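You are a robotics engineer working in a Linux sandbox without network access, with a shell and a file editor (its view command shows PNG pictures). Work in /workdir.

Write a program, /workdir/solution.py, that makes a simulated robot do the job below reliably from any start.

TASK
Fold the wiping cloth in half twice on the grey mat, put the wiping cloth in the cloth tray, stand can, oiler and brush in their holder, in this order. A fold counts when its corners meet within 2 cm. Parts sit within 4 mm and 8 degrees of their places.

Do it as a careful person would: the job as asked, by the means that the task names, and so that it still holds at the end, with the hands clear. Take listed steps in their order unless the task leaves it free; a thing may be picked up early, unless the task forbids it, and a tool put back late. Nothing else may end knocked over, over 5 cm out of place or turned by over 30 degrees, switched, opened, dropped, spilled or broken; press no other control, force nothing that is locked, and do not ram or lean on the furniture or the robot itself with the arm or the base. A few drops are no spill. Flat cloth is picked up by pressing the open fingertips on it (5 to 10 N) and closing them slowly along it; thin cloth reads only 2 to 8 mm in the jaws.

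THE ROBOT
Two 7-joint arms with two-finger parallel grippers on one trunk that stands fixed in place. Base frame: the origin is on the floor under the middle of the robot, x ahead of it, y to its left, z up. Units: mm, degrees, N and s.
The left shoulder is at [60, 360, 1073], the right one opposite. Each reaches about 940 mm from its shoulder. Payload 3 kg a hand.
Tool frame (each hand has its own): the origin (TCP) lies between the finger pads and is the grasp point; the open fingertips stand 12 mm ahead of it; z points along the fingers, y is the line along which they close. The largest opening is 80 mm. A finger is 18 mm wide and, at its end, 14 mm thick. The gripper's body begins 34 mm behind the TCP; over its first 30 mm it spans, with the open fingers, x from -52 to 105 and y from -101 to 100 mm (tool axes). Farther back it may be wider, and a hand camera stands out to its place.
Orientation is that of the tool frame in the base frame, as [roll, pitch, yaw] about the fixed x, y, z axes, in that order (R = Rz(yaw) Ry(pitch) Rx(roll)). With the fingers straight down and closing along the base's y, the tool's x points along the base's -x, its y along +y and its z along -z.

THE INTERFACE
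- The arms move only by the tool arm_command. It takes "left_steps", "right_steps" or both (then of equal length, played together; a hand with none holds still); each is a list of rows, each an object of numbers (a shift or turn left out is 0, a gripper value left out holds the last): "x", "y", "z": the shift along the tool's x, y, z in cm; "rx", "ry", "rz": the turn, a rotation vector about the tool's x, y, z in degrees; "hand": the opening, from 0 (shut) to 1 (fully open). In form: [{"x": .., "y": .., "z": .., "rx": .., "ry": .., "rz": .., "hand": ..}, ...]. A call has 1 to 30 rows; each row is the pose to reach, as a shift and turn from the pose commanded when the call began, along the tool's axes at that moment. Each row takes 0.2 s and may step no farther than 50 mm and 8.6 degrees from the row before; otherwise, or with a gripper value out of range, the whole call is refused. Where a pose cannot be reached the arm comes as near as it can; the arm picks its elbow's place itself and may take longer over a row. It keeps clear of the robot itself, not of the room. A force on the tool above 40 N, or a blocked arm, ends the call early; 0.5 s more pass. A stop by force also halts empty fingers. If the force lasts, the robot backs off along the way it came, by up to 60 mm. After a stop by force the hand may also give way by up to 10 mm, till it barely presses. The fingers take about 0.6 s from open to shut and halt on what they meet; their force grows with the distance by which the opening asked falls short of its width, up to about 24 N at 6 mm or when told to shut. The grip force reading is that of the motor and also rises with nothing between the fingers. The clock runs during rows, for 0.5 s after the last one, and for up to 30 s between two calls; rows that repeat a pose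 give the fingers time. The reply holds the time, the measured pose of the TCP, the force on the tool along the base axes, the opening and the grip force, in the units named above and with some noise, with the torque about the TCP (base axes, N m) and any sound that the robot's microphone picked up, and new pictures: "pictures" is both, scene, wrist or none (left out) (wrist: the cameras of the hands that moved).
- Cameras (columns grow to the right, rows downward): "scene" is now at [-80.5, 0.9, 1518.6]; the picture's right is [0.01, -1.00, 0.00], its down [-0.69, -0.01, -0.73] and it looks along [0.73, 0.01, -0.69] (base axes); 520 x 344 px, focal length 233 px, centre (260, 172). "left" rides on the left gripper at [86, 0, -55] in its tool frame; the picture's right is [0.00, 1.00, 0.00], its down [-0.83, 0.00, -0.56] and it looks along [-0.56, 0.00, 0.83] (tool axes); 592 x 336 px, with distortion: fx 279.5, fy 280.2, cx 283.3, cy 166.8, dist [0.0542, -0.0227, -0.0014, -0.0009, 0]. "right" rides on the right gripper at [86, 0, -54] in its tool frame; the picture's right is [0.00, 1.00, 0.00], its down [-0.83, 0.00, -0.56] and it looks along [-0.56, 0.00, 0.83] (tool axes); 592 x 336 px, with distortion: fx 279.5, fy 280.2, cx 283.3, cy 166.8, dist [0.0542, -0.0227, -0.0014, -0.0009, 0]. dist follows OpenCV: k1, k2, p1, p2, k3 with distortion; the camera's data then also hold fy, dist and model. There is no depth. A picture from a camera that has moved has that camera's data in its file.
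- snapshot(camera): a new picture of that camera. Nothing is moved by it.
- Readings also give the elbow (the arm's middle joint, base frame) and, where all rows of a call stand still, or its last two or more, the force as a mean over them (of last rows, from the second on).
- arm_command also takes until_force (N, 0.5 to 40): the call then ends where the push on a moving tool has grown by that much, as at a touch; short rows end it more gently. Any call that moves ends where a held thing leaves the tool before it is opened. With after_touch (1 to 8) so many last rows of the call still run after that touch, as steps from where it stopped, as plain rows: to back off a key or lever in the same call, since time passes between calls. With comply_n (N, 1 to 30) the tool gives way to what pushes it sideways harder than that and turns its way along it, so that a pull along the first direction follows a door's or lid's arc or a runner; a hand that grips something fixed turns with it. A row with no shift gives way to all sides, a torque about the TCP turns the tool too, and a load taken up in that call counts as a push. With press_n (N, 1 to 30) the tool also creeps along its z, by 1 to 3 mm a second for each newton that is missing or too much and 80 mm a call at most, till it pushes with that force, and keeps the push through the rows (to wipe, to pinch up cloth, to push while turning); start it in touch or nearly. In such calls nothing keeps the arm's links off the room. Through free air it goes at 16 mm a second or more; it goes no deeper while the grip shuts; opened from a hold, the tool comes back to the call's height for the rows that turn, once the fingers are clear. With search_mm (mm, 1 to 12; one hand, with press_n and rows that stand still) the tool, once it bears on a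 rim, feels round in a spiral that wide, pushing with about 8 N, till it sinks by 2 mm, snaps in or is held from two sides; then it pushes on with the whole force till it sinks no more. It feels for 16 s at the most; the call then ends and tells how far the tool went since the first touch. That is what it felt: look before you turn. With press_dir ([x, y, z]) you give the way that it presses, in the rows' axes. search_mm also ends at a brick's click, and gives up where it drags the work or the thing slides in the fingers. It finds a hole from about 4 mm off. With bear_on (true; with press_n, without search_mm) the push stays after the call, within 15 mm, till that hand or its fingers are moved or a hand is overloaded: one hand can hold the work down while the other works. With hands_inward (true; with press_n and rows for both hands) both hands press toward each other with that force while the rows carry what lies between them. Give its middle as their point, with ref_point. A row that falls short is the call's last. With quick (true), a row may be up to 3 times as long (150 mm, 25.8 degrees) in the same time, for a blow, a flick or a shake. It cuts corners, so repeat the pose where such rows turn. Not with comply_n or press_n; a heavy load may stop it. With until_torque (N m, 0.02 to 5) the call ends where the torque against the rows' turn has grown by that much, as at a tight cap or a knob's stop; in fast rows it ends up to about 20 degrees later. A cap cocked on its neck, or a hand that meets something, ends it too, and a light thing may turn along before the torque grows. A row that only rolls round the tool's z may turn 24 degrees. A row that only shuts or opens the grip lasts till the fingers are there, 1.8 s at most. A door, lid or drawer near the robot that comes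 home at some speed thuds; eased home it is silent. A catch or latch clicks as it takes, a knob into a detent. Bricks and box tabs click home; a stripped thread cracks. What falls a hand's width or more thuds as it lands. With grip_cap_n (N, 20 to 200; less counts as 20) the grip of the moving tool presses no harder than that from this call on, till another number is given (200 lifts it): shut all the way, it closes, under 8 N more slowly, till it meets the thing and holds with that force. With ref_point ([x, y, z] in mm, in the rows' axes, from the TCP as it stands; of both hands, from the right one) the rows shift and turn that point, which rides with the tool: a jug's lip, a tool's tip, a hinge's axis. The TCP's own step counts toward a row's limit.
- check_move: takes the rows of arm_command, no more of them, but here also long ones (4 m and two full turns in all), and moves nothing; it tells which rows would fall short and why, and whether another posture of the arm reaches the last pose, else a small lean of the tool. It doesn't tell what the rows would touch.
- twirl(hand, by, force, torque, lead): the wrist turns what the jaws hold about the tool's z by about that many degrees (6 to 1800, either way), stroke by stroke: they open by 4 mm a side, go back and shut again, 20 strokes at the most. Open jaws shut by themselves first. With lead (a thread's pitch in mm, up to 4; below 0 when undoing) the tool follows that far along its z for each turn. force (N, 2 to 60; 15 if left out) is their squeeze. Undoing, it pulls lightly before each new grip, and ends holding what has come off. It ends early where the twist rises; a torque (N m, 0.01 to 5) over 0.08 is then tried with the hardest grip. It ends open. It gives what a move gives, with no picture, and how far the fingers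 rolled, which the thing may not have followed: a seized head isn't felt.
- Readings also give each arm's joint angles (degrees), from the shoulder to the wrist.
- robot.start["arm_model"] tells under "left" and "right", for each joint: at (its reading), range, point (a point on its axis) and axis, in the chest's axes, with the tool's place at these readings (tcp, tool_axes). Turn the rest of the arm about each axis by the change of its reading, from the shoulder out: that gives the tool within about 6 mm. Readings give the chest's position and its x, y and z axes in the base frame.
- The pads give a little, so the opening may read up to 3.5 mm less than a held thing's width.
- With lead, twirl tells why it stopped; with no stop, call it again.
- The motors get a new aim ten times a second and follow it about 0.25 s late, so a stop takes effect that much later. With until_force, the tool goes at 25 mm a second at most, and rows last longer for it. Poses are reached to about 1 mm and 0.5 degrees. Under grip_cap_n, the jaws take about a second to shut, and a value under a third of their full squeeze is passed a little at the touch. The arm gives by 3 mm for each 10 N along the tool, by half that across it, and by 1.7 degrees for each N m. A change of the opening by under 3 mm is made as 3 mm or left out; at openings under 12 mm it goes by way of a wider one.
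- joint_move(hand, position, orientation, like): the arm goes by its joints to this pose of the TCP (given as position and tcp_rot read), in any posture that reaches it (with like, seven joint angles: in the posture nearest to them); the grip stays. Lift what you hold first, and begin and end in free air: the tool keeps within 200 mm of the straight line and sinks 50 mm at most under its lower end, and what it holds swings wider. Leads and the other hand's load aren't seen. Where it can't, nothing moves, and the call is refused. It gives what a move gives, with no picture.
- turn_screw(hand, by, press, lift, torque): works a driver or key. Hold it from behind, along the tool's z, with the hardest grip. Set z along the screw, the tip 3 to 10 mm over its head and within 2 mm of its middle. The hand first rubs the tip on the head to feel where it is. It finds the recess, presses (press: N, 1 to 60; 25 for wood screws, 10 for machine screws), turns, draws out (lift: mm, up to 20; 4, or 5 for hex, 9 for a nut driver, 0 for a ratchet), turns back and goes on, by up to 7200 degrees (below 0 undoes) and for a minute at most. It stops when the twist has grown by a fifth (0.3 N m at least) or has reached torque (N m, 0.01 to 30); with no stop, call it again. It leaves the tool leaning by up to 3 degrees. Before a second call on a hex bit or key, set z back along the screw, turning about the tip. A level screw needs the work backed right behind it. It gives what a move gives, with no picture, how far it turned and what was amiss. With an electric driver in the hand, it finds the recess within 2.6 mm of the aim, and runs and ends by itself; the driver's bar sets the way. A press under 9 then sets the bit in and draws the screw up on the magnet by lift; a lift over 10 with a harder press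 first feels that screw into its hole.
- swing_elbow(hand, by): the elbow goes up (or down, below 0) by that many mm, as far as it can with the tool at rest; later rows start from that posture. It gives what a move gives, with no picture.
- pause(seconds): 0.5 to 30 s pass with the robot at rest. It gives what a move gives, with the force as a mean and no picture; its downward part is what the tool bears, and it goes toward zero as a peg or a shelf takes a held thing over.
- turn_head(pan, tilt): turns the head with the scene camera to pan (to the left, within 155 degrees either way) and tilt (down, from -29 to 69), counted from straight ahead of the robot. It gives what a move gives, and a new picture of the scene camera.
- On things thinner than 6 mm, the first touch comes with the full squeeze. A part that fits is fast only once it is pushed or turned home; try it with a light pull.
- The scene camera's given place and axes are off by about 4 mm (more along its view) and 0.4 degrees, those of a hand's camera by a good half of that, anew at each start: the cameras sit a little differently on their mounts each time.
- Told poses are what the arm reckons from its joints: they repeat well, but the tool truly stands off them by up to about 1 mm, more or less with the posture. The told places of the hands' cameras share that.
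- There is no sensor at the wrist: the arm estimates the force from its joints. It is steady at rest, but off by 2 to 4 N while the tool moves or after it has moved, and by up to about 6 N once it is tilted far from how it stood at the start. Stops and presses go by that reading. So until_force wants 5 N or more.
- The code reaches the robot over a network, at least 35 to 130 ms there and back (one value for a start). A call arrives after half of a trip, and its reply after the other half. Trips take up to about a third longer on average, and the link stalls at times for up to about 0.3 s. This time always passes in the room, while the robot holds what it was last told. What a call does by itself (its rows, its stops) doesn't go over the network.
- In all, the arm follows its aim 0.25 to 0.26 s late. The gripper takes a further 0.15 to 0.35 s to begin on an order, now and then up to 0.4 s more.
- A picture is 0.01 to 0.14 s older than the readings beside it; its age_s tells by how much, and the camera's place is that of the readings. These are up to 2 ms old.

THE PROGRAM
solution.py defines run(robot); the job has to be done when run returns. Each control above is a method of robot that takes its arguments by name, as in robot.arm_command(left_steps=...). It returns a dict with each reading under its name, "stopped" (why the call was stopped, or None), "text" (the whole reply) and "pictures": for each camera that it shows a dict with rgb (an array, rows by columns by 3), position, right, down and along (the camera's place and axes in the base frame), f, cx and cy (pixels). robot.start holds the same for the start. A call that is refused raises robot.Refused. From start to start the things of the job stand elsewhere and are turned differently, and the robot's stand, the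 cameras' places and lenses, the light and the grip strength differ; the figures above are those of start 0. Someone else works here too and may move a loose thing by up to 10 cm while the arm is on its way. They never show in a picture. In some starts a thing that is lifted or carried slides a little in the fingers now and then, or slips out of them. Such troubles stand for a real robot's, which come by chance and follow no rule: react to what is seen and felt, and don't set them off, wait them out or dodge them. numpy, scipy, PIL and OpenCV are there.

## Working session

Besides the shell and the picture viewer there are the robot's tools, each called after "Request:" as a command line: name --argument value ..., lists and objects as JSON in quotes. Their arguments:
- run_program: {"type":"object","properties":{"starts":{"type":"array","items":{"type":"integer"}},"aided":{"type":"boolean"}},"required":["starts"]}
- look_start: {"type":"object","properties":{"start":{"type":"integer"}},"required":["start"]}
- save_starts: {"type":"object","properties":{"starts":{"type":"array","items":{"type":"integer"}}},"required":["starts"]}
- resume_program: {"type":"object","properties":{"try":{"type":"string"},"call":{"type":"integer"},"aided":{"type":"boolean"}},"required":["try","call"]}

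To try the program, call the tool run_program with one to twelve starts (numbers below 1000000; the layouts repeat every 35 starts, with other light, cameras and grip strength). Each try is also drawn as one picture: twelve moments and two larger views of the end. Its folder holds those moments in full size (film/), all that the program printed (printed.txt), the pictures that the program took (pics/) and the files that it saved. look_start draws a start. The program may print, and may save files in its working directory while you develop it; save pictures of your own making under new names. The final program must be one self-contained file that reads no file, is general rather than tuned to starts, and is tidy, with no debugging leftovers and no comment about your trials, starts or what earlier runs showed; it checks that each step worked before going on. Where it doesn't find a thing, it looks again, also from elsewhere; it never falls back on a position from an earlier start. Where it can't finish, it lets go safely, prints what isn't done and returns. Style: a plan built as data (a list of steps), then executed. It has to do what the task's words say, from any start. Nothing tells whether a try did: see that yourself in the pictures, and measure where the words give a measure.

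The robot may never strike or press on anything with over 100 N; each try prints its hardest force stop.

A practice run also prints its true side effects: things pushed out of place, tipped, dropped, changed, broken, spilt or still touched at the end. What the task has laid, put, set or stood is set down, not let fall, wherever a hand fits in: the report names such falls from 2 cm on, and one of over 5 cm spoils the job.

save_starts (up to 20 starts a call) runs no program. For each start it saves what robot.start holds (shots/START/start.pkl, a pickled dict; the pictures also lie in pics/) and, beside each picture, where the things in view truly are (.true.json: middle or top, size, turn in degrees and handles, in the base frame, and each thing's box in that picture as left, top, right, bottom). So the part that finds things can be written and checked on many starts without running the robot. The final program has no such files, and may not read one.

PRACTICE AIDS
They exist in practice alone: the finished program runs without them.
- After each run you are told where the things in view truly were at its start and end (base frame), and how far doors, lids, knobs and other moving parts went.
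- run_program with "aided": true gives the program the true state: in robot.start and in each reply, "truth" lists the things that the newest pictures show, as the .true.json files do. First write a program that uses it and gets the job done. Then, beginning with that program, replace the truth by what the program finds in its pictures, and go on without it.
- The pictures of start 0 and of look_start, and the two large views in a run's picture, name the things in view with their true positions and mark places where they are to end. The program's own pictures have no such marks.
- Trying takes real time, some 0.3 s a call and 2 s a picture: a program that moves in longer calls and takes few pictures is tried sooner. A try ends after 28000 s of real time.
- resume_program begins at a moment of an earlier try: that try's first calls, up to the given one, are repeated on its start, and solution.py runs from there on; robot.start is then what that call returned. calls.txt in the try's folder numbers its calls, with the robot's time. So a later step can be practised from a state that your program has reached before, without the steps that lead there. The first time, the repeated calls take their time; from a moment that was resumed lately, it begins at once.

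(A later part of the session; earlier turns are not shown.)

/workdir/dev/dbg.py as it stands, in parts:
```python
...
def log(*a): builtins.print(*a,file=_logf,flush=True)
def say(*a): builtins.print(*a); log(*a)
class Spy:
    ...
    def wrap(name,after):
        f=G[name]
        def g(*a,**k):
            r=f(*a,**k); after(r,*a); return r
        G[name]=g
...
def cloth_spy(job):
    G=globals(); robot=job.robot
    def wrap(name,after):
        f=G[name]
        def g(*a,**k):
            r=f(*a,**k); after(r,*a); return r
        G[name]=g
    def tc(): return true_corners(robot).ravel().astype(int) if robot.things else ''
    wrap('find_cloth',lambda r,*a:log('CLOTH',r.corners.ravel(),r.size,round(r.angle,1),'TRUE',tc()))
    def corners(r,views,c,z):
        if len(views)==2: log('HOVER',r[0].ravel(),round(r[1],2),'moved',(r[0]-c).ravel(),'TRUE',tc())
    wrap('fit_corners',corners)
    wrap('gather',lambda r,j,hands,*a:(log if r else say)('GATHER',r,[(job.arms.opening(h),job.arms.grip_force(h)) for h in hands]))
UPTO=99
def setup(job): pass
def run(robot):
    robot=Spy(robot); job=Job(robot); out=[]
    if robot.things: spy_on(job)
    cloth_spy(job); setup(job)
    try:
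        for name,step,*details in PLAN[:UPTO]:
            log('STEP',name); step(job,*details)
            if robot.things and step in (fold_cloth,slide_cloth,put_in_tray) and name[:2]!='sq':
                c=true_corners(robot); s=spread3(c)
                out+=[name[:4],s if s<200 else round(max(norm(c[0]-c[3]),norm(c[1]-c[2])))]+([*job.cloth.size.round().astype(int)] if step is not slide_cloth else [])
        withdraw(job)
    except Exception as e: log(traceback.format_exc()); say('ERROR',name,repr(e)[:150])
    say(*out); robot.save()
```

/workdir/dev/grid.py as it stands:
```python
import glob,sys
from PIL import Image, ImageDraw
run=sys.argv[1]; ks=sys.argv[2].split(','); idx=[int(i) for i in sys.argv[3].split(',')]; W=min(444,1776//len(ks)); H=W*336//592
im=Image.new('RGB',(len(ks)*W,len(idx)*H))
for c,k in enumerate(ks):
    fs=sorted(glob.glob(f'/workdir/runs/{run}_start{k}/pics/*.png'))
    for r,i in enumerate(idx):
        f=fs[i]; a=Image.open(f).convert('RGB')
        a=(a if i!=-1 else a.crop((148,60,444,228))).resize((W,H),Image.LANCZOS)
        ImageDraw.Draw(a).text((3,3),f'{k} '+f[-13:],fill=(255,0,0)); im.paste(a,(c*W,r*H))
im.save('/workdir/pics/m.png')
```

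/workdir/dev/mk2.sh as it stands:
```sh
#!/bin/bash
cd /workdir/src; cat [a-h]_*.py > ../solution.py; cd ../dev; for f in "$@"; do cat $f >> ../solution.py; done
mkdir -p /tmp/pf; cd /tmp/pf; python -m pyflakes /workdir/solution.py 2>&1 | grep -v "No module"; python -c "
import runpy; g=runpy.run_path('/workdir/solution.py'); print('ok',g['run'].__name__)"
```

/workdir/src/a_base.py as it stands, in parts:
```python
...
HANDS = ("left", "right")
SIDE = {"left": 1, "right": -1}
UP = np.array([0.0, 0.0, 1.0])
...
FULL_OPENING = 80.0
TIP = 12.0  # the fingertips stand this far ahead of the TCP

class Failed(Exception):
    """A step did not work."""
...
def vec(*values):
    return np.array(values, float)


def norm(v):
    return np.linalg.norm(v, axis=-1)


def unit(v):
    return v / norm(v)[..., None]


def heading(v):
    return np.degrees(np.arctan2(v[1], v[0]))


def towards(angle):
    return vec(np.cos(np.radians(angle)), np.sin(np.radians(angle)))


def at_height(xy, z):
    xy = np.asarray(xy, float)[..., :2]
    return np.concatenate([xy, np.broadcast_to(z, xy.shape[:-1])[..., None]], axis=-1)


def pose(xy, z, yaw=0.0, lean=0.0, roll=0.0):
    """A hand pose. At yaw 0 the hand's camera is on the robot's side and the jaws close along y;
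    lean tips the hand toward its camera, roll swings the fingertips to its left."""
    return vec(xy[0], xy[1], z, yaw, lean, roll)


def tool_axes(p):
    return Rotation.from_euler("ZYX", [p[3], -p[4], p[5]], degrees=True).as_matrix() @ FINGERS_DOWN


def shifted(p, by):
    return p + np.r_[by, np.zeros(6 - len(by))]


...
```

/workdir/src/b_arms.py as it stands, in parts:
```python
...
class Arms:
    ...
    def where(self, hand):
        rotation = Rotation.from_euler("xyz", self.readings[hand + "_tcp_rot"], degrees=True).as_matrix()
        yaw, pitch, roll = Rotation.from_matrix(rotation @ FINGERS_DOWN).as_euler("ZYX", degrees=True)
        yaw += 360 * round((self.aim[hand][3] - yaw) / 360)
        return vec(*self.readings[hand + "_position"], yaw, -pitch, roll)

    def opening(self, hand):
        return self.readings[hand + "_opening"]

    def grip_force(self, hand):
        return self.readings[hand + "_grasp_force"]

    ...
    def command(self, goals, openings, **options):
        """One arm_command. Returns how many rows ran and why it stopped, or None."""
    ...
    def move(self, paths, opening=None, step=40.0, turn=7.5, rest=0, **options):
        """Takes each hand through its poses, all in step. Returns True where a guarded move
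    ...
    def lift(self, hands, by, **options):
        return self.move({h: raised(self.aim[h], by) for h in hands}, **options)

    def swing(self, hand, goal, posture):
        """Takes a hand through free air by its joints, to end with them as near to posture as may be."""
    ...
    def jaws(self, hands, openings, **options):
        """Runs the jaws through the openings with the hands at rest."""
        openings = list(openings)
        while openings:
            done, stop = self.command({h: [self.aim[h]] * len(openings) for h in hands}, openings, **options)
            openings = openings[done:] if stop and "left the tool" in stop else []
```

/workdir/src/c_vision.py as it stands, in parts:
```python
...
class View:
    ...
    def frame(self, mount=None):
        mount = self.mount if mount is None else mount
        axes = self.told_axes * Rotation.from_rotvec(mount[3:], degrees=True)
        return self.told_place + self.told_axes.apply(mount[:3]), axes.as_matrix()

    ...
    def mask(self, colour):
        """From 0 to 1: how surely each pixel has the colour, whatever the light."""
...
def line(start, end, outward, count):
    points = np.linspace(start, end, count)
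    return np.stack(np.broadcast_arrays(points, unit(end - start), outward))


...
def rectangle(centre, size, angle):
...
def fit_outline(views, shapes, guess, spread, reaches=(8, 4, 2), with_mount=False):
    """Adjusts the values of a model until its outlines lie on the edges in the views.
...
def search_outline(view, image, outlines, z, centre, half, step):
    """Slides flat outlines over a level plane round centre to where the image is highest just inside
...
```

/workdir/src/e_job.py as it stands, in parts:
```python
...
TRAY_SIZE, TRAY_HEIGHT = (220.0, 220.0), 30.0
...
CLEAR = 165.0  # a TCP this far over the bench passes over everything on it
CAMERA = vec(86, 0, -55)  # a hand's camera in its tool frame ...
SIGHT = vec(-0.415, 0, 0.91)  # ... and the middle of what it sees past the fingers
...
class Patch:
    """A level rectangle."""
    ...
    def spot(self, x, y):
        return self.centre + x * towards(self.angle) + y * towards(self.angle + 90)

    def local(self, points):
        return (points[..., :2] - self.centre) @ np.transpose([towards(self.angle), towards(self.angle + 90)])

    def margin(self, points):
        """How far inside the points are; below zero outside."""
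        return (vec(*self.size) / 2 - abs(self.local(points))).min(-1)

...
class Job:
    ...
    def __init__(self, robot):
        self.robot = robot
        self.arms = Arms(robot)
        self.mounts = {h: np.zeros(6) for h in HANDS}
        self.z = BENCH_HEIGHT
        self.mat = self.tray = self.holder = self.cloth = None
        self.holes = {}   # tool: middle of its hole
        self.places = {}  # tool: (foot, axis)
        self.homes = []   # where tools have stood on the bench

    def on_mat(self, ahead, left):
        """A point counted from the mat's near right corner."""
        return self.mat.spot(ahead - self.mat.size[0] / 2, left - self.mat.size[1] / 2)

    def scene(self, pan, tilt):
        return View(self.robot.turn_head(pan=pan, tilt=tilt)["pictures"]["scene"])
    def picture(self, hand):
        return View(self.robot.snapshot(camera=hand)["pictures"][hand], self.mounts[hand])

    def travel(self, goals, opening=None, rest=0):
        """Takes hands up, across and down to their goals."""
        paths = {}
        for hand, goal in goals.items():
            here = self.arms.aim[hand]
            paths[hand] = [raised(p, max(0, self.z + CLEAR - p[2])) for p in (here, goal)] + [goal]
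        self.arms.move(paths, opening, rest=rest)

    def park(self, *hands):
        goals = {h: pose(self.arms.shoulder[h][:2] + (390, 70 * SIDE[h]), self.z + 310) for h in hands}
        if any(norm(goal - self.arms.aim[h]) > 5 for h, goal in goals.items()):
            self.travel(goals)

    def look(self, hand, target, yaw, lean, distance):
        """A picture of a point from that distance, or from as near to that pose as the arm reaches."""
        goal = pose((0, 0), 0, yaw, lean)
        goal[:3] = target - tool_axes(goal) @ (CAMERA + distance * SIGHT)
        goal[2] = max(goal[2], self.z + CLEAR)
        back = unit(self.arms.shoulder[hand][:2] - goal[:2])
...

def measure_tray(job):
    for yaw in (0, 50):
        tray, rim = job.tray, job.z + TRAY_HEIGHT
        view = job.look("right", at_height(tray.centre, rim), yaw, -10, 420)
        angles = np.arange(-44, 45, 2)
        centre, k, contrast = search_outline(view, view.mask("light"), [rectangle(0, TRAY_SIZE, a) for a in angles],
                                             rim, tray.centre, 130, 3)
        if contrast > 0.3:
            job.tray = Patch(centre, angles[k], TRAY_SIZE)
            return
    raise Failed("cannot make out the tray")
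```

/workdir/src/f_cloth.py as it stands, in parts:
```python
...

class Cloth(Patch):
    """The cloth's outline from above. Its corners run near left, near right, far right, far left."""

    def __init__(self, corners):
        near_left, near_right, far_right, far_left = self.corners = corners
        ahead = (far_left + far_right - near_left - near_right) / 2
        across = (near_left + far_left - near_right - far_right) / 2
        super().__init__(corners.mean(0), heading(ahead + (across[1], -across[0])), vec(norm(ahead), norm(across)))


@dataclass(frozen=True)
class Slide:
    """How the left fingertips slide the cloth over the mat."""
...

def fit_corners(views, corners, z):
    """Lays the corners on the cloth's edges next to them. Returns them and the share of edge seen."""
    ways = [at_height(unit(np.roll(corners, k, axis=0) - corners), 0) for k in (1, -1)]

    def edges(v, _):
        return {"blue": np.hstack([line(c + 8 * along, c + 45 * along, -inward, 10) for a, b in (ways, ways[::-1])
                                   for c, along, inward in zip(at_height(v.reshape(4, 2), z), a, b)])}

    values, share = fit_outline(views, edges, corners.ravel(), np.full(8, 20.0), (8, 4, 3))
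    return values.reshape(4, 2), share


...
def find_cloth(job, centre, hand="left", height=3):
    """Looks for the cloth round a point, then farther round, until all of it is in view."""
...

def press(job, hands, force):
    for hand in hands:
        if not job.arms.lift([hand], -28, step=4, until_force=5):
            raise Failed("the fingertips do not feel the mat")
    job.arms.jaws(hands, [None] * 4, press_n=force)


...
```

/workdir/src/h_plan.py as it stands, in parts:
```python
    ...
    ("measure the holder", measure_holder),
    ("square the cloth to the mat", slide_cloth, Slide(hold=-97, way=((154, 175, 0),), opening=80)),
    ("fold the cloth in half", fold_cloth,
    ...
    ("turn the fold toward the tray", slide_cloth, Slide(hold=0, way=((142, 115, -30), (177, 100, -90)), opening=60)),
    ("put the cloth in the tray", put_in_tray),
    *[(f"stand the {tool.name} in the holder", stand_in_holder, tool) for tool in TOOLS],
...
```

```bash
cd /workdir; cp -r src /tmp/src_old; python - <<'E'
p='src/e_job.py'; s=open(p).read()
s=s.replace('''        self.mat = self.tray = self.holder = self.cloth = None
''','''        self.mat = self.tray = self.holder = self.cloth = None
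        self.front = None  # its centre is where the mat's right side would meet the bench's front edge
''')
s=s.replace('''    def on_mat(self, ahead, left):
        """A point counted from the mat's near right corner."""
        return self.mat.spot(ahead - self.mat.size[0] / 2, left - self.mat.size[1] / 2)

''','')
s=s.replace('''    def park(self, *hands):
        goals = {h: pose(self.arms.shoulder[h][:2] + (390, 70 * SIDE[h]), self.z + 310) for h in hands}
        if any(norm(goal - self.arms.aim[h]) > 5 for h, goal in goals.items()):
            self.travel(goals)
''','''    def park(self, *hands):
        """Takes hands out of the way and their elbows back up."""
        arms = self.arms
        for hand in hands:
            goal = pose(arms.shoulder[hand][:2] + (390, 70 * SIDE[hand]), self.z + 310)
            if norm(goal - arms.aim[hand]) > 5:
                if arms.aim[hand][2] < self.z + HIGH - 5:
                    self.travel({hand: goal})
                arms.swing(hand, goal, ELBOW_UP)
''')
s=s.replace('''CAMERA = vec(86''','''HIGH = 230.0   # from this far up an arm may swing by its joints
ELBOW_UP = (0, -2, 0, 127, 0, 55, 0)  # joint angles
CAMERA = vec(86''')
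i=s.index('def measure_tray(job):')
s=s[:i]+'''def measure_tray(job):
    """Finds the tray's rim and fits those of its sides that stand out against the bare bench."""
    rim = job.z + TRAY_HEIGHT
    for yaw in (0, 50, -50):
        view = job.look("right", at_height(job.tray.centre, rim), yaw, -10, 420)
        angles = np.arange(-44, 45, 2)
        centre, k, contrast = search_outline(view, view.mask("light"), [rectangle(0, TRAY_SIZE, a) for a in angles],
                                             rim, job.tray.centre, 130, 3)
        if contrast > 0.3:
            clear = job.mat.margin(rectangle(at_height(centre, rim), TRAY_SIZE, angles[k])[0]) < -35
            values, _ = fit_outline([view], lambda v, _: {"light": rectangle(at_height(v, rim), TRAY_SIZE, v[2])[:, clear]},
                                    np.r_[centre, angles[k]], vec(30, 30, 10), (26, 8, 3))
            job.tray = Patch(values[:2], values[2], TRAY_SIZE)
            return
    raise Failed("cannot make out the tray")


def feel_front_edge(job):
    """Touches the bench's front edge with the left fingertips."""
    arms, mat = job.arms, job.mat

    def before_mat(gap, height):
        return {"left": pose(mat.spot(-mat.size[0] / 2 - gap, 0), job.z + height, mat.angle)}

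    job.park("right")
    for gap in (40, 70, 100):
        job.travel(before_mat(gap, 25), 0)
        if not arms.move(before_mat(gap, 0), step=5, until_force=5):
            if not arms.move(before_mat(0, 0), step=2.5, until_force=5):
                break
            edge = mat.local(arms.where("left"))[0] + FINGER_WIDTH / 2
            job.front = Patch(mat.spot(edge, -mat.size[1] / 2), mat.angle, (0, 0))
            arms.move(before_mat(gap, 0))
            return
    raise Failed("the fingertips do not meet the edge")

'''
open(p,'w').write(s)
p='src/a_base.py'; s=open(p).read()
s=s.replace("TIP = 12.0 ","FINGER_WIDTH = 18.0\nTIP = 12.0 "); open(p,'w').write(s)

p='src/f_cloth.py'; s=open(p).read()
a=s.index('@dataclass(frozen=True)\nclass Slide'); b=s.index('def fit_corners'); c=s.index('def press(job')
s=s[:a]+s[b:c]+'''def cloth_unmoved(job, hands):
    """Checks the cloth's place in new pictures from where the hands are. Returns its corners, or None."""
    corners, share = fit_corners([job.picture(h) for h in hands], job.cloth.corners, job.z + 3)
    return corners if share > 0.5 and norm(corners - job.cloth.corners).max() < 10 else None


def check_fold(job, centre, size):
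    job.park("right")
    if abs(find_cloth(job, centre, height=5).size - size).max() > 20:
        raise Failed("the corners do not meet")


def press(job, hands, force):
    for hand in hands:
        if not job.arms.lift([hand], -28, step=4, until_force=5):
            raise Failed("the fingertips do not feel the mat")
    job.arms.jaws(hands, [None] * 4, press_n=force)


def slide_cloth(job, hold, way):
    """Presses the open left fingertips on the cloth, hold ahead of its middle, and slides it.
    way: (ahead, left, turn) for its middle, counted from the bench's front edge."""
    arms, front = job.arms, job.front
    goal = front.spot(*way[-1][:2])
    job.park("right")
    cloth = job.cloth or find_cloth(job, job.mat.centre)
    for _ in range(4):
        job.travel({"left": pose(cloth.spot(hold, 0), job.z + 28, cloth.angle)}, FULL_OPENING, rest=1)
        press(job, ["left"], 5)
        path = [pose(front.spot(ahead, left) + hold * towards(front.angle + turn), arms.aim["left"][2], front.angle + turn)
                for ahead, left, turn in way]
        arms.move({"left": path}, step=10, turn=5, press_n=5)
        arms.lift(["left"], 45)
        before, cloth = cloth, find_cloth(job, goal)
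        if norm(cloth.centre - goal) < 20 and abs(cloth.angle - front.angle) < 8:
            return
        if norm(cloth.centre - before.centre) > 10:
            way = [(*way[-1][:2], 0)]
    raise Failed("the cloth does not follow the fingertips")


def middle_grips(job, inset, height):
    """The hands' poses over the ends of the cloth's middle line, the jaws closing across that line."""
    ends = dict(zip(HANDS, (job.cloth.corners[:2] + job.cloth.corners[:1:-1]) / 2))
    across = unit(ends["left"] - ends["right"])
    angle = heading(across) - 90
    return {h: pose(ends[h] - SIDE[h] * inset * across - towards(angle), job.z + height, angle - 90 * SIDE[h])
            for h in HANDS}


def pinch_middle(job):
    """Pinches the flat cloth up at both ends of its middle line. False where it has moved or a hand misses it."""
    arms = job.arms
    job.travel(middle_grips(job, -16, 115), 40, rest=2)
    corners = cloth_unmoved(job, HANDS)
    if corners is None:
        return False
    job.cloth = Cloth(corners)
    over, down = middle_grips(job, 14, 50), middle_grips(job, 14, 24)
    arms.move({h: [over[h], down[h]] for h in HANDS}, rest=1)
    press(job, HANDS, 7)
    arms.jaws(HANDS, np.linspace(40, 11, 9)[1:], press_n=7)
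    arms.jaws(HANDS, [2.5, 2.5])
    return all(arms.grip_force(h) > 1.5 or arms.opening(h) > 2.9 for h in HANDS)


def let_go(job, hands, opening, *shifts):
    job.arms.jaws(hands, [opening] * 3)
    job.arms.move({h: [shifted(job.arms.aim[h], by) for by in shifts] for h in hands}, step=8)


def fold_by_middle(job, ahead, left):
    """Lifts the cloth by its middle line, so that the halves hang together, and draws it back over
    the bench's edge onto the mat until the fold is at (ahead, left)."""
    arms, front = job.arms, job.front
    for _ in range(4):
        if pinch_middle(job):
            break
        let_go(job, HANDS, 30, 60 * UP)
        job.park("right")
        find_cloth(job, job.cloth.centre)
    else:
        raise Failed("cannot pinch up the cloth")
    size = job.cloth.size * (0.5, 1)
    span = norm((arms.aim["left"] - arms.aim["right"])[:2]) + 0.5

    def both(*points):
        return {h: [pose(front.spot(x, left + SIDE[h] * span / 2), job.z + height, front.angle - 90 * SIDE[h])
                    for x, height in points] for h in HANDS}

    arms.lift(HANDS, 70, step=15)
    hanging = size[0] + 36
    arms.move(both((front.local(job.cloth.centre)[0], hanging), (-34, hanging), (-34, size[0] / 2)), step=20, rest=2)
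    arms.move(both((31, 50), (ahead - 50, 34), (ahead, 25)), step=12)
    let_go(job, HANDS, 30, at_height(5 * towards(front.angle), 60))
    check_fold(job, front.spot(ahead - size[0] / 2 + 15, left), size)


def slanted(job, frame, hand, ahead, left, height, slant, splay=0):
    """The pose with the fingertips at that point of a frame, the camera outward, and the fingers
    slanting ahead so that one pad lies over the other."""
    turns = [frame.angle - 90 * SIDE[hand], SIDE[hand] * slant, -splay]
    yaw, pitch, roll = Rotation.from_euler("ZXY", turns, degrees=True).as_euler("ZYX", degrees=True)
    p = pose(frame.spot(ahead, left), job.z + height, yaw, -pitch, roll)
    return shifted(p, -TIP * tool_axes(p)[:, 2])


def overhang(job, length):
    """How far the cloth stands out over the bench's edge; told by its far end, since the near one droops."""
    return length - job.front.local(job.cloth.corners[2:])[:, 0].mean()


def shut_on_overhang(job, lefts, splays):
    """Brings the lower pads up under the overhang and shuts the upper ones on them.
    False where the cloth has moved or a hand misses it."""
    arms = job.arms

    def lower_pads_at(*points):
        return {h: [slanted(job, job.front, h, x + wide / 2 * towards(SLANT)[0], lefts[h],
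                            height + wide / 2 * towards(SLANT)[1], SLANT, splays[h]) for x, height, wide in points]
                for h in lefts}

    entry = lower_pads_at((-45, HIGH, 0))
    for hand in lefts:
        arms.swing(hand, entry[hand][0], WRIST_OVER[hand])
    if cloth_unmoved(job, lefts) is not None:
        arms.move(lower_pads_at((-57, 180, 56), (-57, -24, 56)), 56, step=25)
        arms.move(lower_pads_at((-4, -24, 56), (-4, -2, 56)), step=6, rest=1)
        widths = np.linspace(56, 4, 12)
        arms.command(lower_pads_at(*[(-3, 3, wide) for wide in [*widths, 4, 4]]), [*widths[1:], 0, 0, 0])
        if all(arms.opening(h) > 1.5 for h in lefts):
            return True
        arms.jaws(lefts, [14] * 3)
        arms.move(lower_pads_at((-45, 30, 0), (-45, HIGH, 0)), step=15)
    return False


def take_near_end(job, length, places, splays):
    """Lets the cloth's near end stand out over the bench's edge and takes all its layers by their faces.
    places gives, for each hand, how far to the left of the end's middle."""
    for _ in range(5):
        if abs(overhang(job, length) - OVERHANG) > 5 or abs(job.cloth.angle - job.front.angle) > 3:
            slide_cloth(job, -length / 10, [(length / 2 - OVERHANG, LANE, 0)])
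            continue
        if "left" not in places:
            job.park("left")
        middle = job.front.local(job.cloth.corners[:2])[:, 1].mean()
        if shut_on_overhang(job, {h: middle + place for h, place in places.items()}, splays):
            return middle
        job.park(*places)
        find_cloth(job, job.cloth.centre)
    raise Failed("cannot take the cloth by its end")


def fold_by_end(job):
    """Takes the near end of the strip in both hands and lays it on the far end."""
    front, length = job.front, 2 * job.cloth.size[1] - 3
    places, splays = {h: SIDE[h] * (job.cloth.size[1] / 2 - 13) for h in HANDS}, {"left": 2, "right": 8}
    middle = take_near_end(job, length, places, splays)
    flap = overhang(job, length) + 14
    far = front.local(job.cloth.corners[2:]).mean(0)
    turn = towards(job.cloth.angle - front.angle + 90)
    arc = ((0.08, 38, 50), (0.3, 68, 42), (0.57, 75, 33), (0.83, 52, 25), (1, 16, 20))  # share of the way, height, slant
    paths = {}
    for hand, place in places.items():
        start, end = vec(0, middle + place), far + place * turn - (flap, 0)
        paths[hand] = [slanted(job, front, hand, *(start + share * (end - start)), height, slant, splays[hand])
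                       for share, height, slant in arc]
    job.arms.move(paths, step=13, turn=3, rest=1)
    ahead = towards(front.angle)
    let_go(job, HANDS, 16, at_height(8 * ahead, 4), at_height(13 * ahead, 50))
    check_fold(job, job.cloth.spot(length / 4, 0), (length / 2, job.cloth.size[1]))


def put_in_tray(job):
    """Takes the folded cloth by its fold and draws it in over the tray's far rim, which spreads it flat."""
    arms, front = job.arms, job.front
    job.park("left")
    measure_tray(job)
    length = job.cloth.size[0]
    middle = take_near_end(job, length, {"right": 0}, {"right": 0})
    up = ((0, 40, 50), (40, 130, 35), (90, length + 42, 25))  # ahead, height, slant
    down = ((70, 85, 35), (0, 50, 20), (27 - length / 2, 22, 8))
    beyond = [(140, length + 37, 50), (140, length + 2, 50)]
    arms.move({"right": [slanted(job, front, "right", x, middle, height, slant) for x, height, slant in up]}, step=15, turn=4)
    arms.move({"right": [slanted(job, job.tray, "right", x, 0, *rest) for x, *rest in beyond]}, step=20, turn=4, rest=2)
    arms.move({"right": [slanted(job, job.tray, "right", x, 0, *rest) for x, *rest in down]}, step=10, turn=4, rest=1)
    back = -towards(job.tray.angle)
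    let_go(job, ["right"], 16, at_height(8 * back, 8), at_height(12 * back, 50))
    job.park("right")
    check_tray(job)


def check_tray(job):
    if job.tray.margin(find_cloth(job, job.tray.centre, "right", 12).corners).min() < 0:
        raise Failed("the cloth is not wholly in the tray")

'''
s=s.replace('''class Cloth(Patch):''','''OVERHANG = 19.0  # folded cloth stands out over an edge this far without drooping much
LANE = 94.0      # how far left of the mat's right side the cloth's middle lies while it overhangs
SLANT = 52.0     # of the fingers from upright when they take an overhang
WRIST_OVER = {"left": (-45, 9, 70, 145, -145, 31, 65), "right": (17, 35, 25, 124, -130, 40, 62)}  # joint angles for that


class Cloth(Patch):''')
open(p,'w').write(s)
p='src/h_plan.py'; s=open(p).read()
a=s.index('    ("square the cloth'); b=s.index('    ("put the cloth')
s=s[:a]+'''    ("feel the bench's front edge", feel_front_edge),
    ("square the cloth to the mat", slide_cloth, -97, [(163, 175, 0)]),
    ("fold the cloth in half", fold_by_middle, 176, 175),
    ("turn the cloth for the second fold", slide_cloth, 0, [(151, 175, 15), (162, 165, 75), (162, 135, 90), (129, LANE, 90)]),
    ("fold the cloth in half again", fold_by_end),
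'''+s[b:]
open(p,'w').write(s)
p='dev/dbg.py'; s=open(p).read()
s=s.replace("    wrap('gather',lambda r,j,hands,*a:(log if r else say)('GATHER',r,[(job.arms.opening(h),job.arms.grip_force(h)) for h in hands]))\n","""    for n in ('pinch_middle','shut_on_overhang'): wrap(n,lambda r,*a,n=n:(log if r else say)(n,r,[(job.arms.opening(h),job.arms.grip_force(h)) for h in HANDS]))
    wrap('overhang',lambda r,j,l:log('OVER',round(r,1),round(l,1),tc()))
    wrap('measure_tray',lambda r,j:log('TRAY',j.tray))
""")
s=s.replace("if len(views)==2: log(","if len(views)==2 or job.arms.aim['right'][5]<-30: log(")
s=s.replace("step in (fold_cloth,slide_cloth,put_in_tray)","step in (fold_by_middle,fold_by_end,put_in_tray)")
s=s.replace("out+=[name[:4],s if s<200 else round(max(norm(c[0]-c[3]),norm(c[1]-c[2])))]+([*job.cloth.size.round().astype(int)] if step is not slide_cloth else [])","out+=[name[:4],s if s<200 else round(max(norm(c[0]-c[3]),norm(c[1]-c[2])))]")
s=s.replace("    say(*out); robot","    say(*out,job.front.centre if job.front else ''); robot")
open(p,'w').write(s)
E
cat > dev/e21.py <<'E'
UPTO=9
E
cd dev; ./mk2.sh dbg.py e21.py
```

```text
ok run
```

Request:
run_program --starts '[12,13,14,15,16,17,18,19,20,21,22,26]' --aided true

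```text
start 12: the program ran to its end; ended at 275 s after 107 calls; force stops 0; side effects: none; picture: runs/029_start12/film.png
truly, at the start (base frame, mm): wiping cloth middle [765.0, 195.0, 742.0], its own corners [[604.0, 327.0, 741.0], [633.0, 33.0, 741.0], [926.0, 79.0, 741.0], [899.0, 343.0, 741.0]], 95% lying open; grey mat top [760.0, 200.0, 740.0], turned -90.0 degrees; cloth tray top [818.0, -135.0, 744.0], turned -90.0 degrees; cleaner can middle [626.0, -275.0, 802.0], turned -117.0 degrees; oiler middle [839.0, -296.0, 792.0], turned -81.0 degrees; dusting brush middle [744.0, -302.0, 799.0], turned -112.0 degrees
truly, at the end (base frame, mm): wiping cloth middle [824.0, -140.0, 751.0], its own corners [[896.0, -204.0, 747.0], [894.0, -208.0, 747.0], [891.0, -207.0, 745.0], [896.0, -198.0, 750.0]], 25% lying open; grey mat top [760.0, 200.0, 740.0], turned -90.0 degrees; cloth tray top [818.0, -135.0, 744.0], turned -90.0 degrees; cleaner can middle [626.0, -275.0, 802.0], turned -117.0 degrees; oiler middle [839.0, -296.0, 792.0], turned -81.0 degrees; dusting brush middle [744.0, -302.0, 799.0], turned -112.0 degrees
fold 8 fold 11 put  11 [550.1 -16.3]

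start 13: the program ran to its end; ended at 269 s after 106 calls; force stops 0; side effects: none; picture: runs/029_start13/film.png
truly, at the start (base frame, mm): wiping cloth middle [765.0, 195.0, 742.0], its own corners [[604.0, 327.0, 741.0], [633.0, 33.0, 741.0], [926.0, 79.0, 741.0], [899.0, 343.0, 741.0]], 95% lying open; grey mat top [760.0, 200.0, 740.0], turned -90.0 degrees; cloth tray top [818.0, -135.0, 744.0], turned -90.0 degrees; cleaner can middle [667.0, -315.0, 802.0], turned -75.0 degrees; oiler middle [729.0, -295.0, 792.0], turned -84.0 degrees; dusting brush middle [820.0, -296.0, 799.0], turned -110.0 degrees
truly, at the end (base frame, mm): wiping cloth middle [822.0, -139.0, 749.0], its own corners [[894.0, -207.0, 746.0], [891.0, -213.0, 746.0], [884.0, -222.0, 745.0], [893.0, -200.0, 751.0]], 27% lying open; grey mat top [760.0, 200.0, 740.0], turned -90.0 degrees; cloth tray top [818.0, -135.0, 744.0], turned -90.0 degrees; cleaner can middle [667.0, -315.0, 802.0], turned -75.0 degrees; oiler middle [729.0, -295.0, 792.0], turned -84.0 degrees; dusting brush middle [820.0, -296.0, 799.0], turned -110.0 degrees
fold 4 fold 8 put  25 [550.5 -14.6]

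start 14: the program ran to its end; ended at 270 s after 106 calls; force stops 0; side effects: none; picture: runs/029_start14/film.png
truly, at the start (base frame, mm): wiping cloth middle [765.0, 195.0, 742.0], its own corners [[604.0, 327.0, 741.0], [633.0, 33.0, 741.0], [926.0, 79.0, 741.0], [899.0, 343.0, 741.0]], 95% lying open; grey mat top [760.0, 200.0, 740.0], turned -90.0 degrees; cloth tray top [818.0, -135.0, 744.0], turned -90.0 degrees; cleaner can middle [647.0, -322.0, 802.0], turned -111.0 degrees; oiler middle [720.0, -322.0, 792.0], turned -84.0 degrees; dusting brush middle [839.0, -337.0, 799.0], turned -66.0 degrees; cloth tray middle [818.0, -135.0, 755.0], turned -90.0 degrees
truly, at the end (base frame, mm): wiping cloth middle [818.0, -138.0, 748.0], its own corners [[891.0, -208.0, 747.0], [889.0, -210.0, 745.0], [884.0, -214.0, 745.0], [889.0, -206.0, 750.0]], 27% lying open; grey mat top [760.0, 200.0, 740.0], turned -90.0 degrees; cloth tray top [818.0, -135.0, 744.0], turned -90.0 degrees; cleaner can middle [647.0, -322.0, 802.0], turned -111.0 degrees; oiler middle [720.0, -322.0, 792.0], turned -84.0 degrees; dusting brush middle [839.0, -337.0, 799.0], turned -66.0 degrees
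fold 5 fold 5 put  11 [550.  -15.5]

start 15: the program ran to its end; ended at 262 s after 106 calls; force stops 0; side effects: none; picture: runs/029_start15/film.png
truly, at the start (base frame, mm): wiping cloth middle [765.0, 195.0, 742.0], its own corners [[604.0, 327.0, 741.0], [633.0, 33.0, 741.0], [926.0, 79.0, 741.0], [899.0, 343.0, 741.0]], 95% lying open; grey mat top [760.0, 200.0, 740.0], turned -90.0 degrees; cloth tray top [818.0, -135.0, 744.0], turned -90.0 degrees; cleaner can middle [666.0, -292.0, 802.0], turned -66.0 degrees; oiler middle [717.0, -353.0, 792.0], turned -80.0 degrees; dusting brush middle [766.0, -354.0, 799.0], turned -57.0 degrees; cloth tray middle [818.0, -135.0, 755.0], turned -90.0 degrees
truly, at the end (base frame, mm): wiping cloth middle [826.0, -139.0, 750.0], its own corners [[902.0, -202.0, 747.0], [899.0, -204.0, 746.0], [895.0, -205.0, 745.0], [900.0, -192.0, 750.0]], 26% lying open; grey mat top [760.0, 200.0, 740.0], turned -90.0 degrees; cloth tray top [818.0, -135.0, 744.0], turned -90.0 degrees; cleaner can middle [666.0, -292.0, 802.0], turned -66.0 degrees; oiler middle [717.0, -353.0, 792.0], turned -80.0 degrees; dusting brush middle [766.0, -354.0, 799.0], turned -57.0 degrees
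fold 4 fold 7 put  15 [549.8 -13.8]

start 16: the program ran to its end; ended at 264 s after 106 calls; force stops 0; side effects: none; picture: runs/029_start16/film.png
truly, at the start (base frame, mm): wiping cloth middle [765.0, 195.0, 742.0], its own corners [[604.0, 327.0, 741.0], [633.0, 33.0, 741.0], [926.0, 79.0, 741.0], [899.0, 343.0, 741.0]], 95% lying open; grey mat top [760.0, 200.0, 740.0], turned -90.0 degrees; cloth tray top [818.0, -135.0, 744.0], turned -90.0 degrees; cleaner can middle [598.0, -321.0, 802.0], turned -83.0 degrees; oiler middle [674.0, -321.0, 792.0], turned -127.0 degrees; dusting brush middle [830.0, -333.0, 799.0], turned -92.0 degrees; cloth tray middle [818.0, -135.0, 755.0], turned -90.0 degrees
truly, at the end (base frame, mm): wiping cloth middle [820.0, -138.0, 748.0], its own corners [[891.0, -210.0, 747.0], [890.0, -211.0, 745.0], [885.0, -212.0, 745.0], [888.0, -209.0, 750.0]], 27% lying open; grey mat top [760.0, 200.0, 740.0], turned -90.0 degrees; cloth tray top [818.0, -135.0, 744.0], turned -90.0 degrees; cleaner can middle [598.0, -321.0, 802.0], turned -83.0 degrees; oiler middle [674.0, -321.0, 792.0], turned -127.0 degrees; dusting brush middle [830.0, -333.0, 799.0], turned -92.0 degrees
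fold 7 fold 7 put  7 [549.7 -15.4]

start 17: the program ran to its end; ended at 262 s after 106 calls; force stops 0; side effects: none; picture: runs/029_start17/film.png
truly, at the start (base frame, mm): wiping cloth middle [765.0, 195.0, 742.0], its own corners [[604.0, 327.0, 741.0], [633.0, 33.0, 741.0], [926.0, 79.0, 741.0], [899.0, 343.0, 741.0]], 95% lying open; grey mat top [760.0, 200.0, 740.0], turned -90.0 degrees; cloth tray top [818.0, -135.0, 744.0], turned -90.0 degrees; cleaner can middle [631.0, -284.0, 802.0], turned -88.0 degrees; oiler middle [721.0, -332.0, 792.0], turned -67.0 degrees; dusting brush middle [805.0, -322.0, 799.0], turned -83.0 degrees; cloth tray middle [818.0, -135.0, 755.0], turned -90.0 degrees
truly, at the end (base frame, mm): wiping cloth middle [819.0, -139.0, 748.0], its own corners [[894.0, -208.0, 747.0], [890.0, -211.0, 746.0], [887.0, -212.0, 745.0], [891.0, -206.0, 750.0]], 27% lying open; grey mat top [760.0, 200.0, 740.0], turned -90.0 degrees; cloth tray top [818.0, -135.0, 744.0], turned -90.0 degrees; cleaner can middle [631.0, -284.0, 802.0], turned -88.0 degrees; oiler middle [721.0, -332.0, 792.0], turned -67.0 degrees; dusting brush middle [805.0, -322.0, 799.0], turned -83.0 degrees
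fold 4 fold 8 put  9 [550.7 -15.1]

start 18: the program ran to its end; ended at 267 s after 106 calls; force stops 0; side effects: none; picture: runs/029_start18/film.png
truly, at the start (base frame, mm): wiping cloth middle [765.0, 195.0, 742.0], its own corners [[604.0, 327.0, 741.0], [633.0, 33.0, 741.0], [926.0, 79.0, 741.0], [899.0, 343.0, 741.0]], 95% lying open; grey mat top [760.0, 200.0, 740.0], turned -90.0 degrees; cloth tray top [818.0, -135.0, 744.0], turned -90.0 degrees; cleaner can middle [618.0, -330.0, 802.0], turned -64.0 degrees; oiler middle [836.0, -343.0, 792.0], turned -87.0 degrees; dusting brush middle [713.0, -321.0, 799.0], turned -115.0 degrees
truly, at the end (base frame, mm): wiping cloth middle [816.0, -138.0, 748.0], its own corners [[886.0, -212.0, 747.0], [885.0, -211.0, 746.0], [881.0, -212.0, 745.0], [884.0, -211.0, 750.0]], 27% lying open; grey mat top [760.0, 200.0, 740.0], turned -90.0 degrees; cloth tray top [818.0, -135.0, 744.0], turned -90.0 degrees; cleaner can middle [618.0, -330.0, 802.0], turned -64.0 degrees; oiler middle [836.0, -343.0, 792.0], turned -87.0 degrees; dusting brush middle [713.0, -321.0, 799.0], turned -115.0 degrees
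fold 4 fold 5 put  6 [550.1 -14.7]

start 19: the program ran to its end; ended at 262 s after 106 calls; force stops 0; side effects: none; picture: runs/029_start19/film.png
truly, at the start (base frame, mm): wiping cloth middle [765.0, 195.0, 742.0], its own corners [[604.0, 327.0, 741.0], [633.0, 33.0, 741.0], [926.0, 79.0, 741.0], [899.0, 343.0, 741.0]], 95% lying open; grey mat top [760.0, 200.0, 740.0], turned -90.0 degrees; cloth tray top [818.0, -135.0, 744.0], turned -90.0 degrees; cleaner can middle [649.0, -291.0, 802.0], turned -95.0 degrees; oiler middle [727.0, -347.0, 792.0], turned -114.0 degrees; dusting brush middle [835.0, -316.0, 799.0], turned -82.0 degrees
truly, at the end (base frame, mm): wiping cloth middle [817.0, -140.0, 748.0], its own corners [[885.0, -212.0, 747.0], [887.0, -214.0, 745.0], [882.0, -215.0, 745.0], [884.0, -210.0, 751.0]], 27% lying open; grey mat top [760.0, 200.0, 740.0], turned -90.0 degrees; cloth tray top [818.0, -135.0, 744.0], turned -90.0 degrees; cleaner can middle [649.0, -291.0, 802.0], turned -95.0 degrees; oiler middle [727.0, -347.0, 792.0], turned -114.0 degrees; dusting brush middle [835.0, -316.0, 799.0], turned -82.0 degrees
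fold 4 fold 8 put  8 [550.4 -15.4]

start 20: the program ran to its end; ended at 281 s after 113 calls; force stops 0; side effects: none; picture: runs/029_start20/film.png
truly, at the start (base frame, mm): wiping cloth middle [765.0, 195.0, 742.0], its own corners [[604.0, 327.0, 741.0], [633.0, 33.0, 741.0], [926.0, 79.0, 741.0], [899.0, 343.0, 741.0]], 95% lying open; grey mat top [760.0, 200.0, 740.0], turned -90.0 degrees; cloth tray top [818.0, -135.0, 744.0], turned -90.0 degrees; cleaner can middle [659.0, -352.0, 802.0], turned -115.0 degrees; oiler middle [675.0, -275.0, 792.0], turned -113.0 degrees; dusting brush middle [819.0, -292.0, 799.0], turned -78.0 degrees; cloth tray middle [818.0, -135.0, 755.0], turned -90.0 degrees
truly, at the end (base frame, mm): wiping cloth middle [821.0, -139.0, 749.0], its own corners [[893.0, -211.0, 748.0], [892.0, -207.0, 747.0], [888.0, -207.0, 745.0], [889.0, -209.0, 751.0]], 26% lying open; grey mat top [760.0, 200.0, 740.0], turned -90.0 degrees; cloth tray top [818.0, -135.0, 744.0], turned -90.0 degrees; cleaner can middle [659.0, -352.0, 802.0], turned -115.0 degrees; oiler middle [675.0, -275.0, 792.0], turned -113.0 degrees; dusting brush middle [819.0, -292.0, 799.0], turned -78.0 degrees
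fold 4 fold 8 put  7 [549.9 -14.3]

start 21: the program ran to its end; ended at 267 s after 107 calls; force stops 0; side effects: none; picture: runs/029_start21/film.png
truly, at the start (base frame, mm): wiping cloth middle [765.0, 195.0, 742.0], its own corners [[604.0, 327.0, 741.0], [633.0, 33.0, 741.0], [926.0, 79.0, 741.0], [899.0, 343.0, 741.0]], 95% lying open; grey mat top [760.0, 200.0, 740.0], turned -90.0 degrees; cloth tray top [818.0, -135.0, 744.0], turned -90.0 degrees; cleaner can middle [630.0, -337.0, 802.0], turned -79.0 degrees; oiler middle [710.0, -331.0, 792.0], turned -75.0 degrees; dusting brush middle [793.0, -309.0, 799.0], turned -72.0 degrees
truly, at the end (base frame, mm): wiping cloth middle [818.0, -140.0, 748.0], its own corners [[891.0, -207.0, 748.0], [891.0, -213.0, 747.0], [885.0, -212.0, 745.0], [889.0, -205.0, 750.0]], 27% lying open; grey mat top [760.0, 200.0, 740.0], turned -90.0 degrees; cloth tray top [818.0, -135.0, 744.0], turned -90.0 degrees; cleaner can middle [630.0, -337.0, 802.0], turned -79.0 degrees; oiler middle [710.0, -331.0, 792.0], turned -75.0 degrees; dusting brush middle [793.0, -309.0, 799.0], turned -72.0 degrees
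fold 8 fold 11 put  9 [549.4 -14.9]

start 22: the program ran to its end; ended at 150 s after 68 calls; force stops 0; side effects: none; picture: runs/029_start22/film.png
truly, at the start (base frame, mm): wiping cloth middle [765.0, 195.0, 742.0], its own corners [[604.0, 327.0, 741.0], [633.0, 33.0, 741.0], [926.0, 79.0, 741.0], [899.0, 343.0, 741.0]], 95% lying open; grey mat top [760.0, 200.0, 740.0], turned -90.0 degrees; cloth tray top [818.0, -135.0, 744.0], turned -90.0 degrees; cleaner can middle [661.0, -312.0, 802.0], turned -125.0 degrees; oiler middle [728.0, -278.0, 792.0], turned -84.0 degrees; dusting brush middle [771.0, -357.0, 799.0], turned -107.0 degrees
truly, at the end (base frame, mm): wiping cloth middle [678.0, 75.0, 741.0], its own corners [[529.0, 6.0, 739.0], [827.0, 3.0, 743.0], [826.0, 7.0, 741.0], [528.0, 9.0, 736.0]], 51% lying open; grey mat top [760.0, 200.0, 740.0], turned -90.0 degrees; cloth tray top [818.0, -135.0, 744.0], turned -90.0 degrees; cleaner can middle [661.0, -312.0, 802.0], turned -125.0 degrees; oiler middle [728.0, -278.0, 792.0], turned -84.0 degrees; dusting brush middle [771.0, -357.0, 799.0], turned -107.0 degrees
ERROR fold the cloth in half again Refused('it found no way there; nothing moved')
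fold 5 [550.  -14.8]

start 26: the program ran to its end; ended at 273 s after 113 calls; force stops 0; side effects: none; picture: runs/029_start26/film.png
truly, at the start (base frame, mm): wiping cloth middle [765.0, 195.0, 742.0], its own corners [[604.0, 327.0, 741.0], [633.0, 33.0, 741.0], [926.0, 79.0, 741.0], [899.0, 343.0, 741.0]], 95% lying open; grey mat top [760.0, 200.0, 740.0], turned -90.0 degrees; cloth tray top [818.0, -135.0, 744.0], turned -90.0 degrees; cleaner can middle [658.0, -334.0, 802.0], turned -63.0 degrees; oiler middle [721.0, -289.0, 792.0], turned -100.0 degrees; dusting brush middle [821.0, -274.0, 799.0], turned -78.0 degrees; cloth tray middle [818.0, -135.0, 755.0], turned -90.0 degrees
truly, at the end (base frame, mm): wiping cloth middle [818.0, -138.0, 748.0], its own corners [[889.0, -211.0, 748.0], [889.0, -208.0, 747.0], [886.0, -204.0, 745.0], [886.0, -210.0, 750.0]], 26% lying open; grey mat top [760.0, 200.0, 740.0], turned -90.0 degrees; cloth tray top [818.0, -135.0, 744.0], turned -90.0 degrees; cleaner can middle [658.0, -334.0, 802.0], turned -63.0 degrees; oiler middle [721.0, -289.0, 792.0], turned -100.0 degrees; dusting brush middle [821.0, -274.0, 799.0], turned -78.0 degrees
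fold 5 fold 7 put  8 [551.3 -15.3]
```

```bash
cd /workdir; tail -30 runs/029_start22/log.txt | head -16 | cut -c1-200; for k in 12 13 14 15 16 17 18 19 20 21 26; do echo == $k; grep -A200 "STEP put" runs/029_start$k/log.txt | grep -e OVER -e TRAY -e "HOVER" -e "shut_on_overhang True" | cut -c1-160 | tail -4; done; cd dev; python grid.py 029 12,13,15,18 -2,-1
```

```text
CLOTH [534.2 155.4 530.1   6.8 827.    2.9 827.8 151.1] [295.2 148.4] -0.8 TRUE [529   6 739 827   3 743 826   7 741 528   9 736]
STEP fold the cloth in half again
OVER 16.5 293.8 [529   6 739 827   3 743 826   7 741 528   9 736]
Traceback (most recent call last):
  File "solution.py", line 1301, in run
    log('STEP',name); step(job,*details)
                      ~~~~^^^^^^^^^^^^^^
  File "solution.py", line 875, in fold_by_end
    middle = take_near_end(job, length, places, splays)
  File "solution.py", line 864, in take_near_end
    if shut_on_overhang(job, {h: middle + place for h, place in places.items()}, splays):
       ~~~~~~~~~~~~~~~~^^^^^^^^^^^^^^^^^^^^^^^^^^^^^^^^^^^^^^^^^^^^^^^^^^^^^^^^^^^^^^^^^
  File "solution.py", line 1283, in g
    r=f(*a,**k); after(r,*a); return r
  File "solution.py", line 841, in shut_on_overhang
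    arms.swing(hand, entry[hand][0], WRIST_OVER[hand])
== 12
OVER -132.7 145.2 [829   6 744 830   2 742 828   6 741 828  12 746]
OVER 17.4 145.2 [678   6 744 679   2 742 676   6 741 677  12 746]
HOVER [535.2 158.4 533.8   4.3 679.8   1.8 681.9 154.1] 0.91 moved [ 2.9  3.6  5.  -0.1  3.  -0.   3.4  0. ] TRUE [678   6 744 679   2 742 676   6 741 677  12 7
shut_on_overhang True [(79.9, 0.0), (7.7, 18.2)]
== 13
OVER -133.4 144.8 [828   7 744 833   6 743 831   9 741 827  10 746]
OVER 16.6 144.8 [677   6 744 682   5 743 680   9 741 676   9 746]
HOVER [533.9 157.4 533.7   4.9 681.7   7.2 681.2 153.7] 0.92 moved [ 1.3  2.7  2.4 -0.   2.5  0.   3.5 -1.1] TRUE [677   6 744 682   5 743 680   9 741 676   9 7
shut_on_overhang True [(80.1, 0.2), (8.4, 30.4)]
== 14
OVER -128.0 147.5 [827   3 744 826   3 743 825   7 741 824   6 746]
OVER 17.9 147.5 [681   6 744 679   5 743 678   9 741 677   9 746]
HOVER [533.5 156.8 531.7   3.7 681.5   4.5 680.9 154.2] 0.95 moved [ 1.   4.1  1.4 -0.   0.8  0.   2.2  0.4] TRUE [681   6 744 679   5 743 678   9 741 677   9 7
shut_on_overhang True [(79.7, 0.0), (4.3, 39.8)]
== 15
OVER -134.8 144.7 [828   4 744 832   4 743 830   7 741 827   6 747]
OVER 16.8 144.7 [675   5 744 679   5 743 677   8 741 674   7 747]
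HOVER [533.  160.5 530.9   6.9 678.8   5.8 681.4 154.2] 0.95 moved [-0.4  4.5  0.9 -0.   2.1 -0.   2.6  0.9] TRUE [675   5 744 679   5 743 677   8 741 674   7 7
shut_on_overhang True [(80.1, 0.1), (8.6, 13.7)]
== 16
OVER -131.7 145.9 [826   2 744 824   1 743 821   3 741 825   5 746]
OVER 17.6 145.9 [678   5 744 676   5 743 673   7 741 676   9 746]
HOVER [532.1 158.1 532.6   4.9 679.1   4.2 681.2 153.9] 0.97 moved [ 1.3  3.4  3.  -0.   1.6 -0.   2.4  0.9] TRUE [678   5 744 676   5 743 673   7 741 676   9 7
shut_on_overhang True [(79.9, 0.1), (5.1, 24.8)]
== 17
OVER -130.3 147.2 [827  -5 744 824  -2 743 823   1 741 823  -2 746]
OVER 18.0 147.2 [681   4 744 679   7 743 677  10 741 678   7 746]
HOVER [533.1 155.3 530.4   4.1 681.6   6.3 681.8 153.2] 0.9 moved [ 0.9  1.1  0.8 -0.   1.6  0.   3.1 -1.7] TRUE [681   4 744 679   7 743 677  10 741 678   7 74
shut_on_overhang True [(80.0, 0.0), (5.2, 22.9)]
== 18
OVER -135.5 147.2 [832   2 744 829   1 743 828   4 741 830   5 746]
OVER 17.7 147.2 [677   5 744 674   5 743 672   8 741 674   8 746]
HOVER [531.8 159.7 526.6   7.6 676.3   4.9 680.4 153.1] 0.97 moved [-2.2  3.4 -1.4  0.1 -1.6  0.  -1.   0.7] TRUE [677   5 744 674   5 743 672   8 741 674   8 7
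shut_on_overhang True [(79.9, 0.0), (4.7, 25.6)]
== 19
OVER -136.6 145.1 [831   8 744 835   6 743 833   9 741 830  11 746]
OVER 17.1 145.1 [675   3 744 679   1 743 677   4 741 673   6 746]
HOVER [534.6 155.6 533.5   2.3 680.    2.4 682.  151.8] 0.97 moved [ 1.9  2.9  3.6 -0.1  2.8 -0.   2.7 -0.1] TRUE [675   3 744 679   1 743 677   4 741 673   6 7
shut_on_overhang True [(79.8, 0.1), (4.6, 35.2)]
== 20
OVER -126.8 147.3 [823   0 744 819   2 743 817   4 741 819   2 748]
OVER 17.4 147.3 [679   4 744 675   6 743 673   9 741 674   6 748]
HOVER [533.8 158.5 529.4   5.4 682.3   5.5 683.8 154.3] 0.95 moved [ 1.2  4.3  1.  -0.   2.7 -0.   3.7  1.5] TRUE [679   4 744 675   6 743 673   9 741 674   6 7
shut_on_overhang True [(80.1, 0.2), (4.9, 23.9)]
== 21
OVER -135.6 144.5 [830   7 744 831   2 742 828   4 741 830  12 746]
OVER 16.6 144.5 [675   6 744 676   1 742 673   3 741 675  11 746]
HOVER [533.6 159.9 531.2   6.6 678.    2.1 682.  155.5] 0.95 moved [ 0.8  2.7  3.3 -0.1  2.5 -0.1  2.7  0.6] TRUE [675   6 744 676   1 742 673   3 741 675  11 7
shut_on_overhang True [(79.9, 0.0), (4.6, 31.2)]
== 26
OVER -131.1 145.4 [827   4 743 823   2 743 820   5 741 825   7 746]
OVER 18.7 145.4 [677   6 743 673   4 743 671   7 741 676   9 746]
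HOVER [532.7 158.9 532.    5.1 680.5   5.5 680.6 156. ] 0.98 moved [ 1.7  5.1  2.3 -0.   2.4  0.   3.5  1.7] TRUE [677   6 743 673   4 743 671   7 741 676   9 7
shut_on_overhang True [(79.6, 0.2), (4.4, 38.8)]
```

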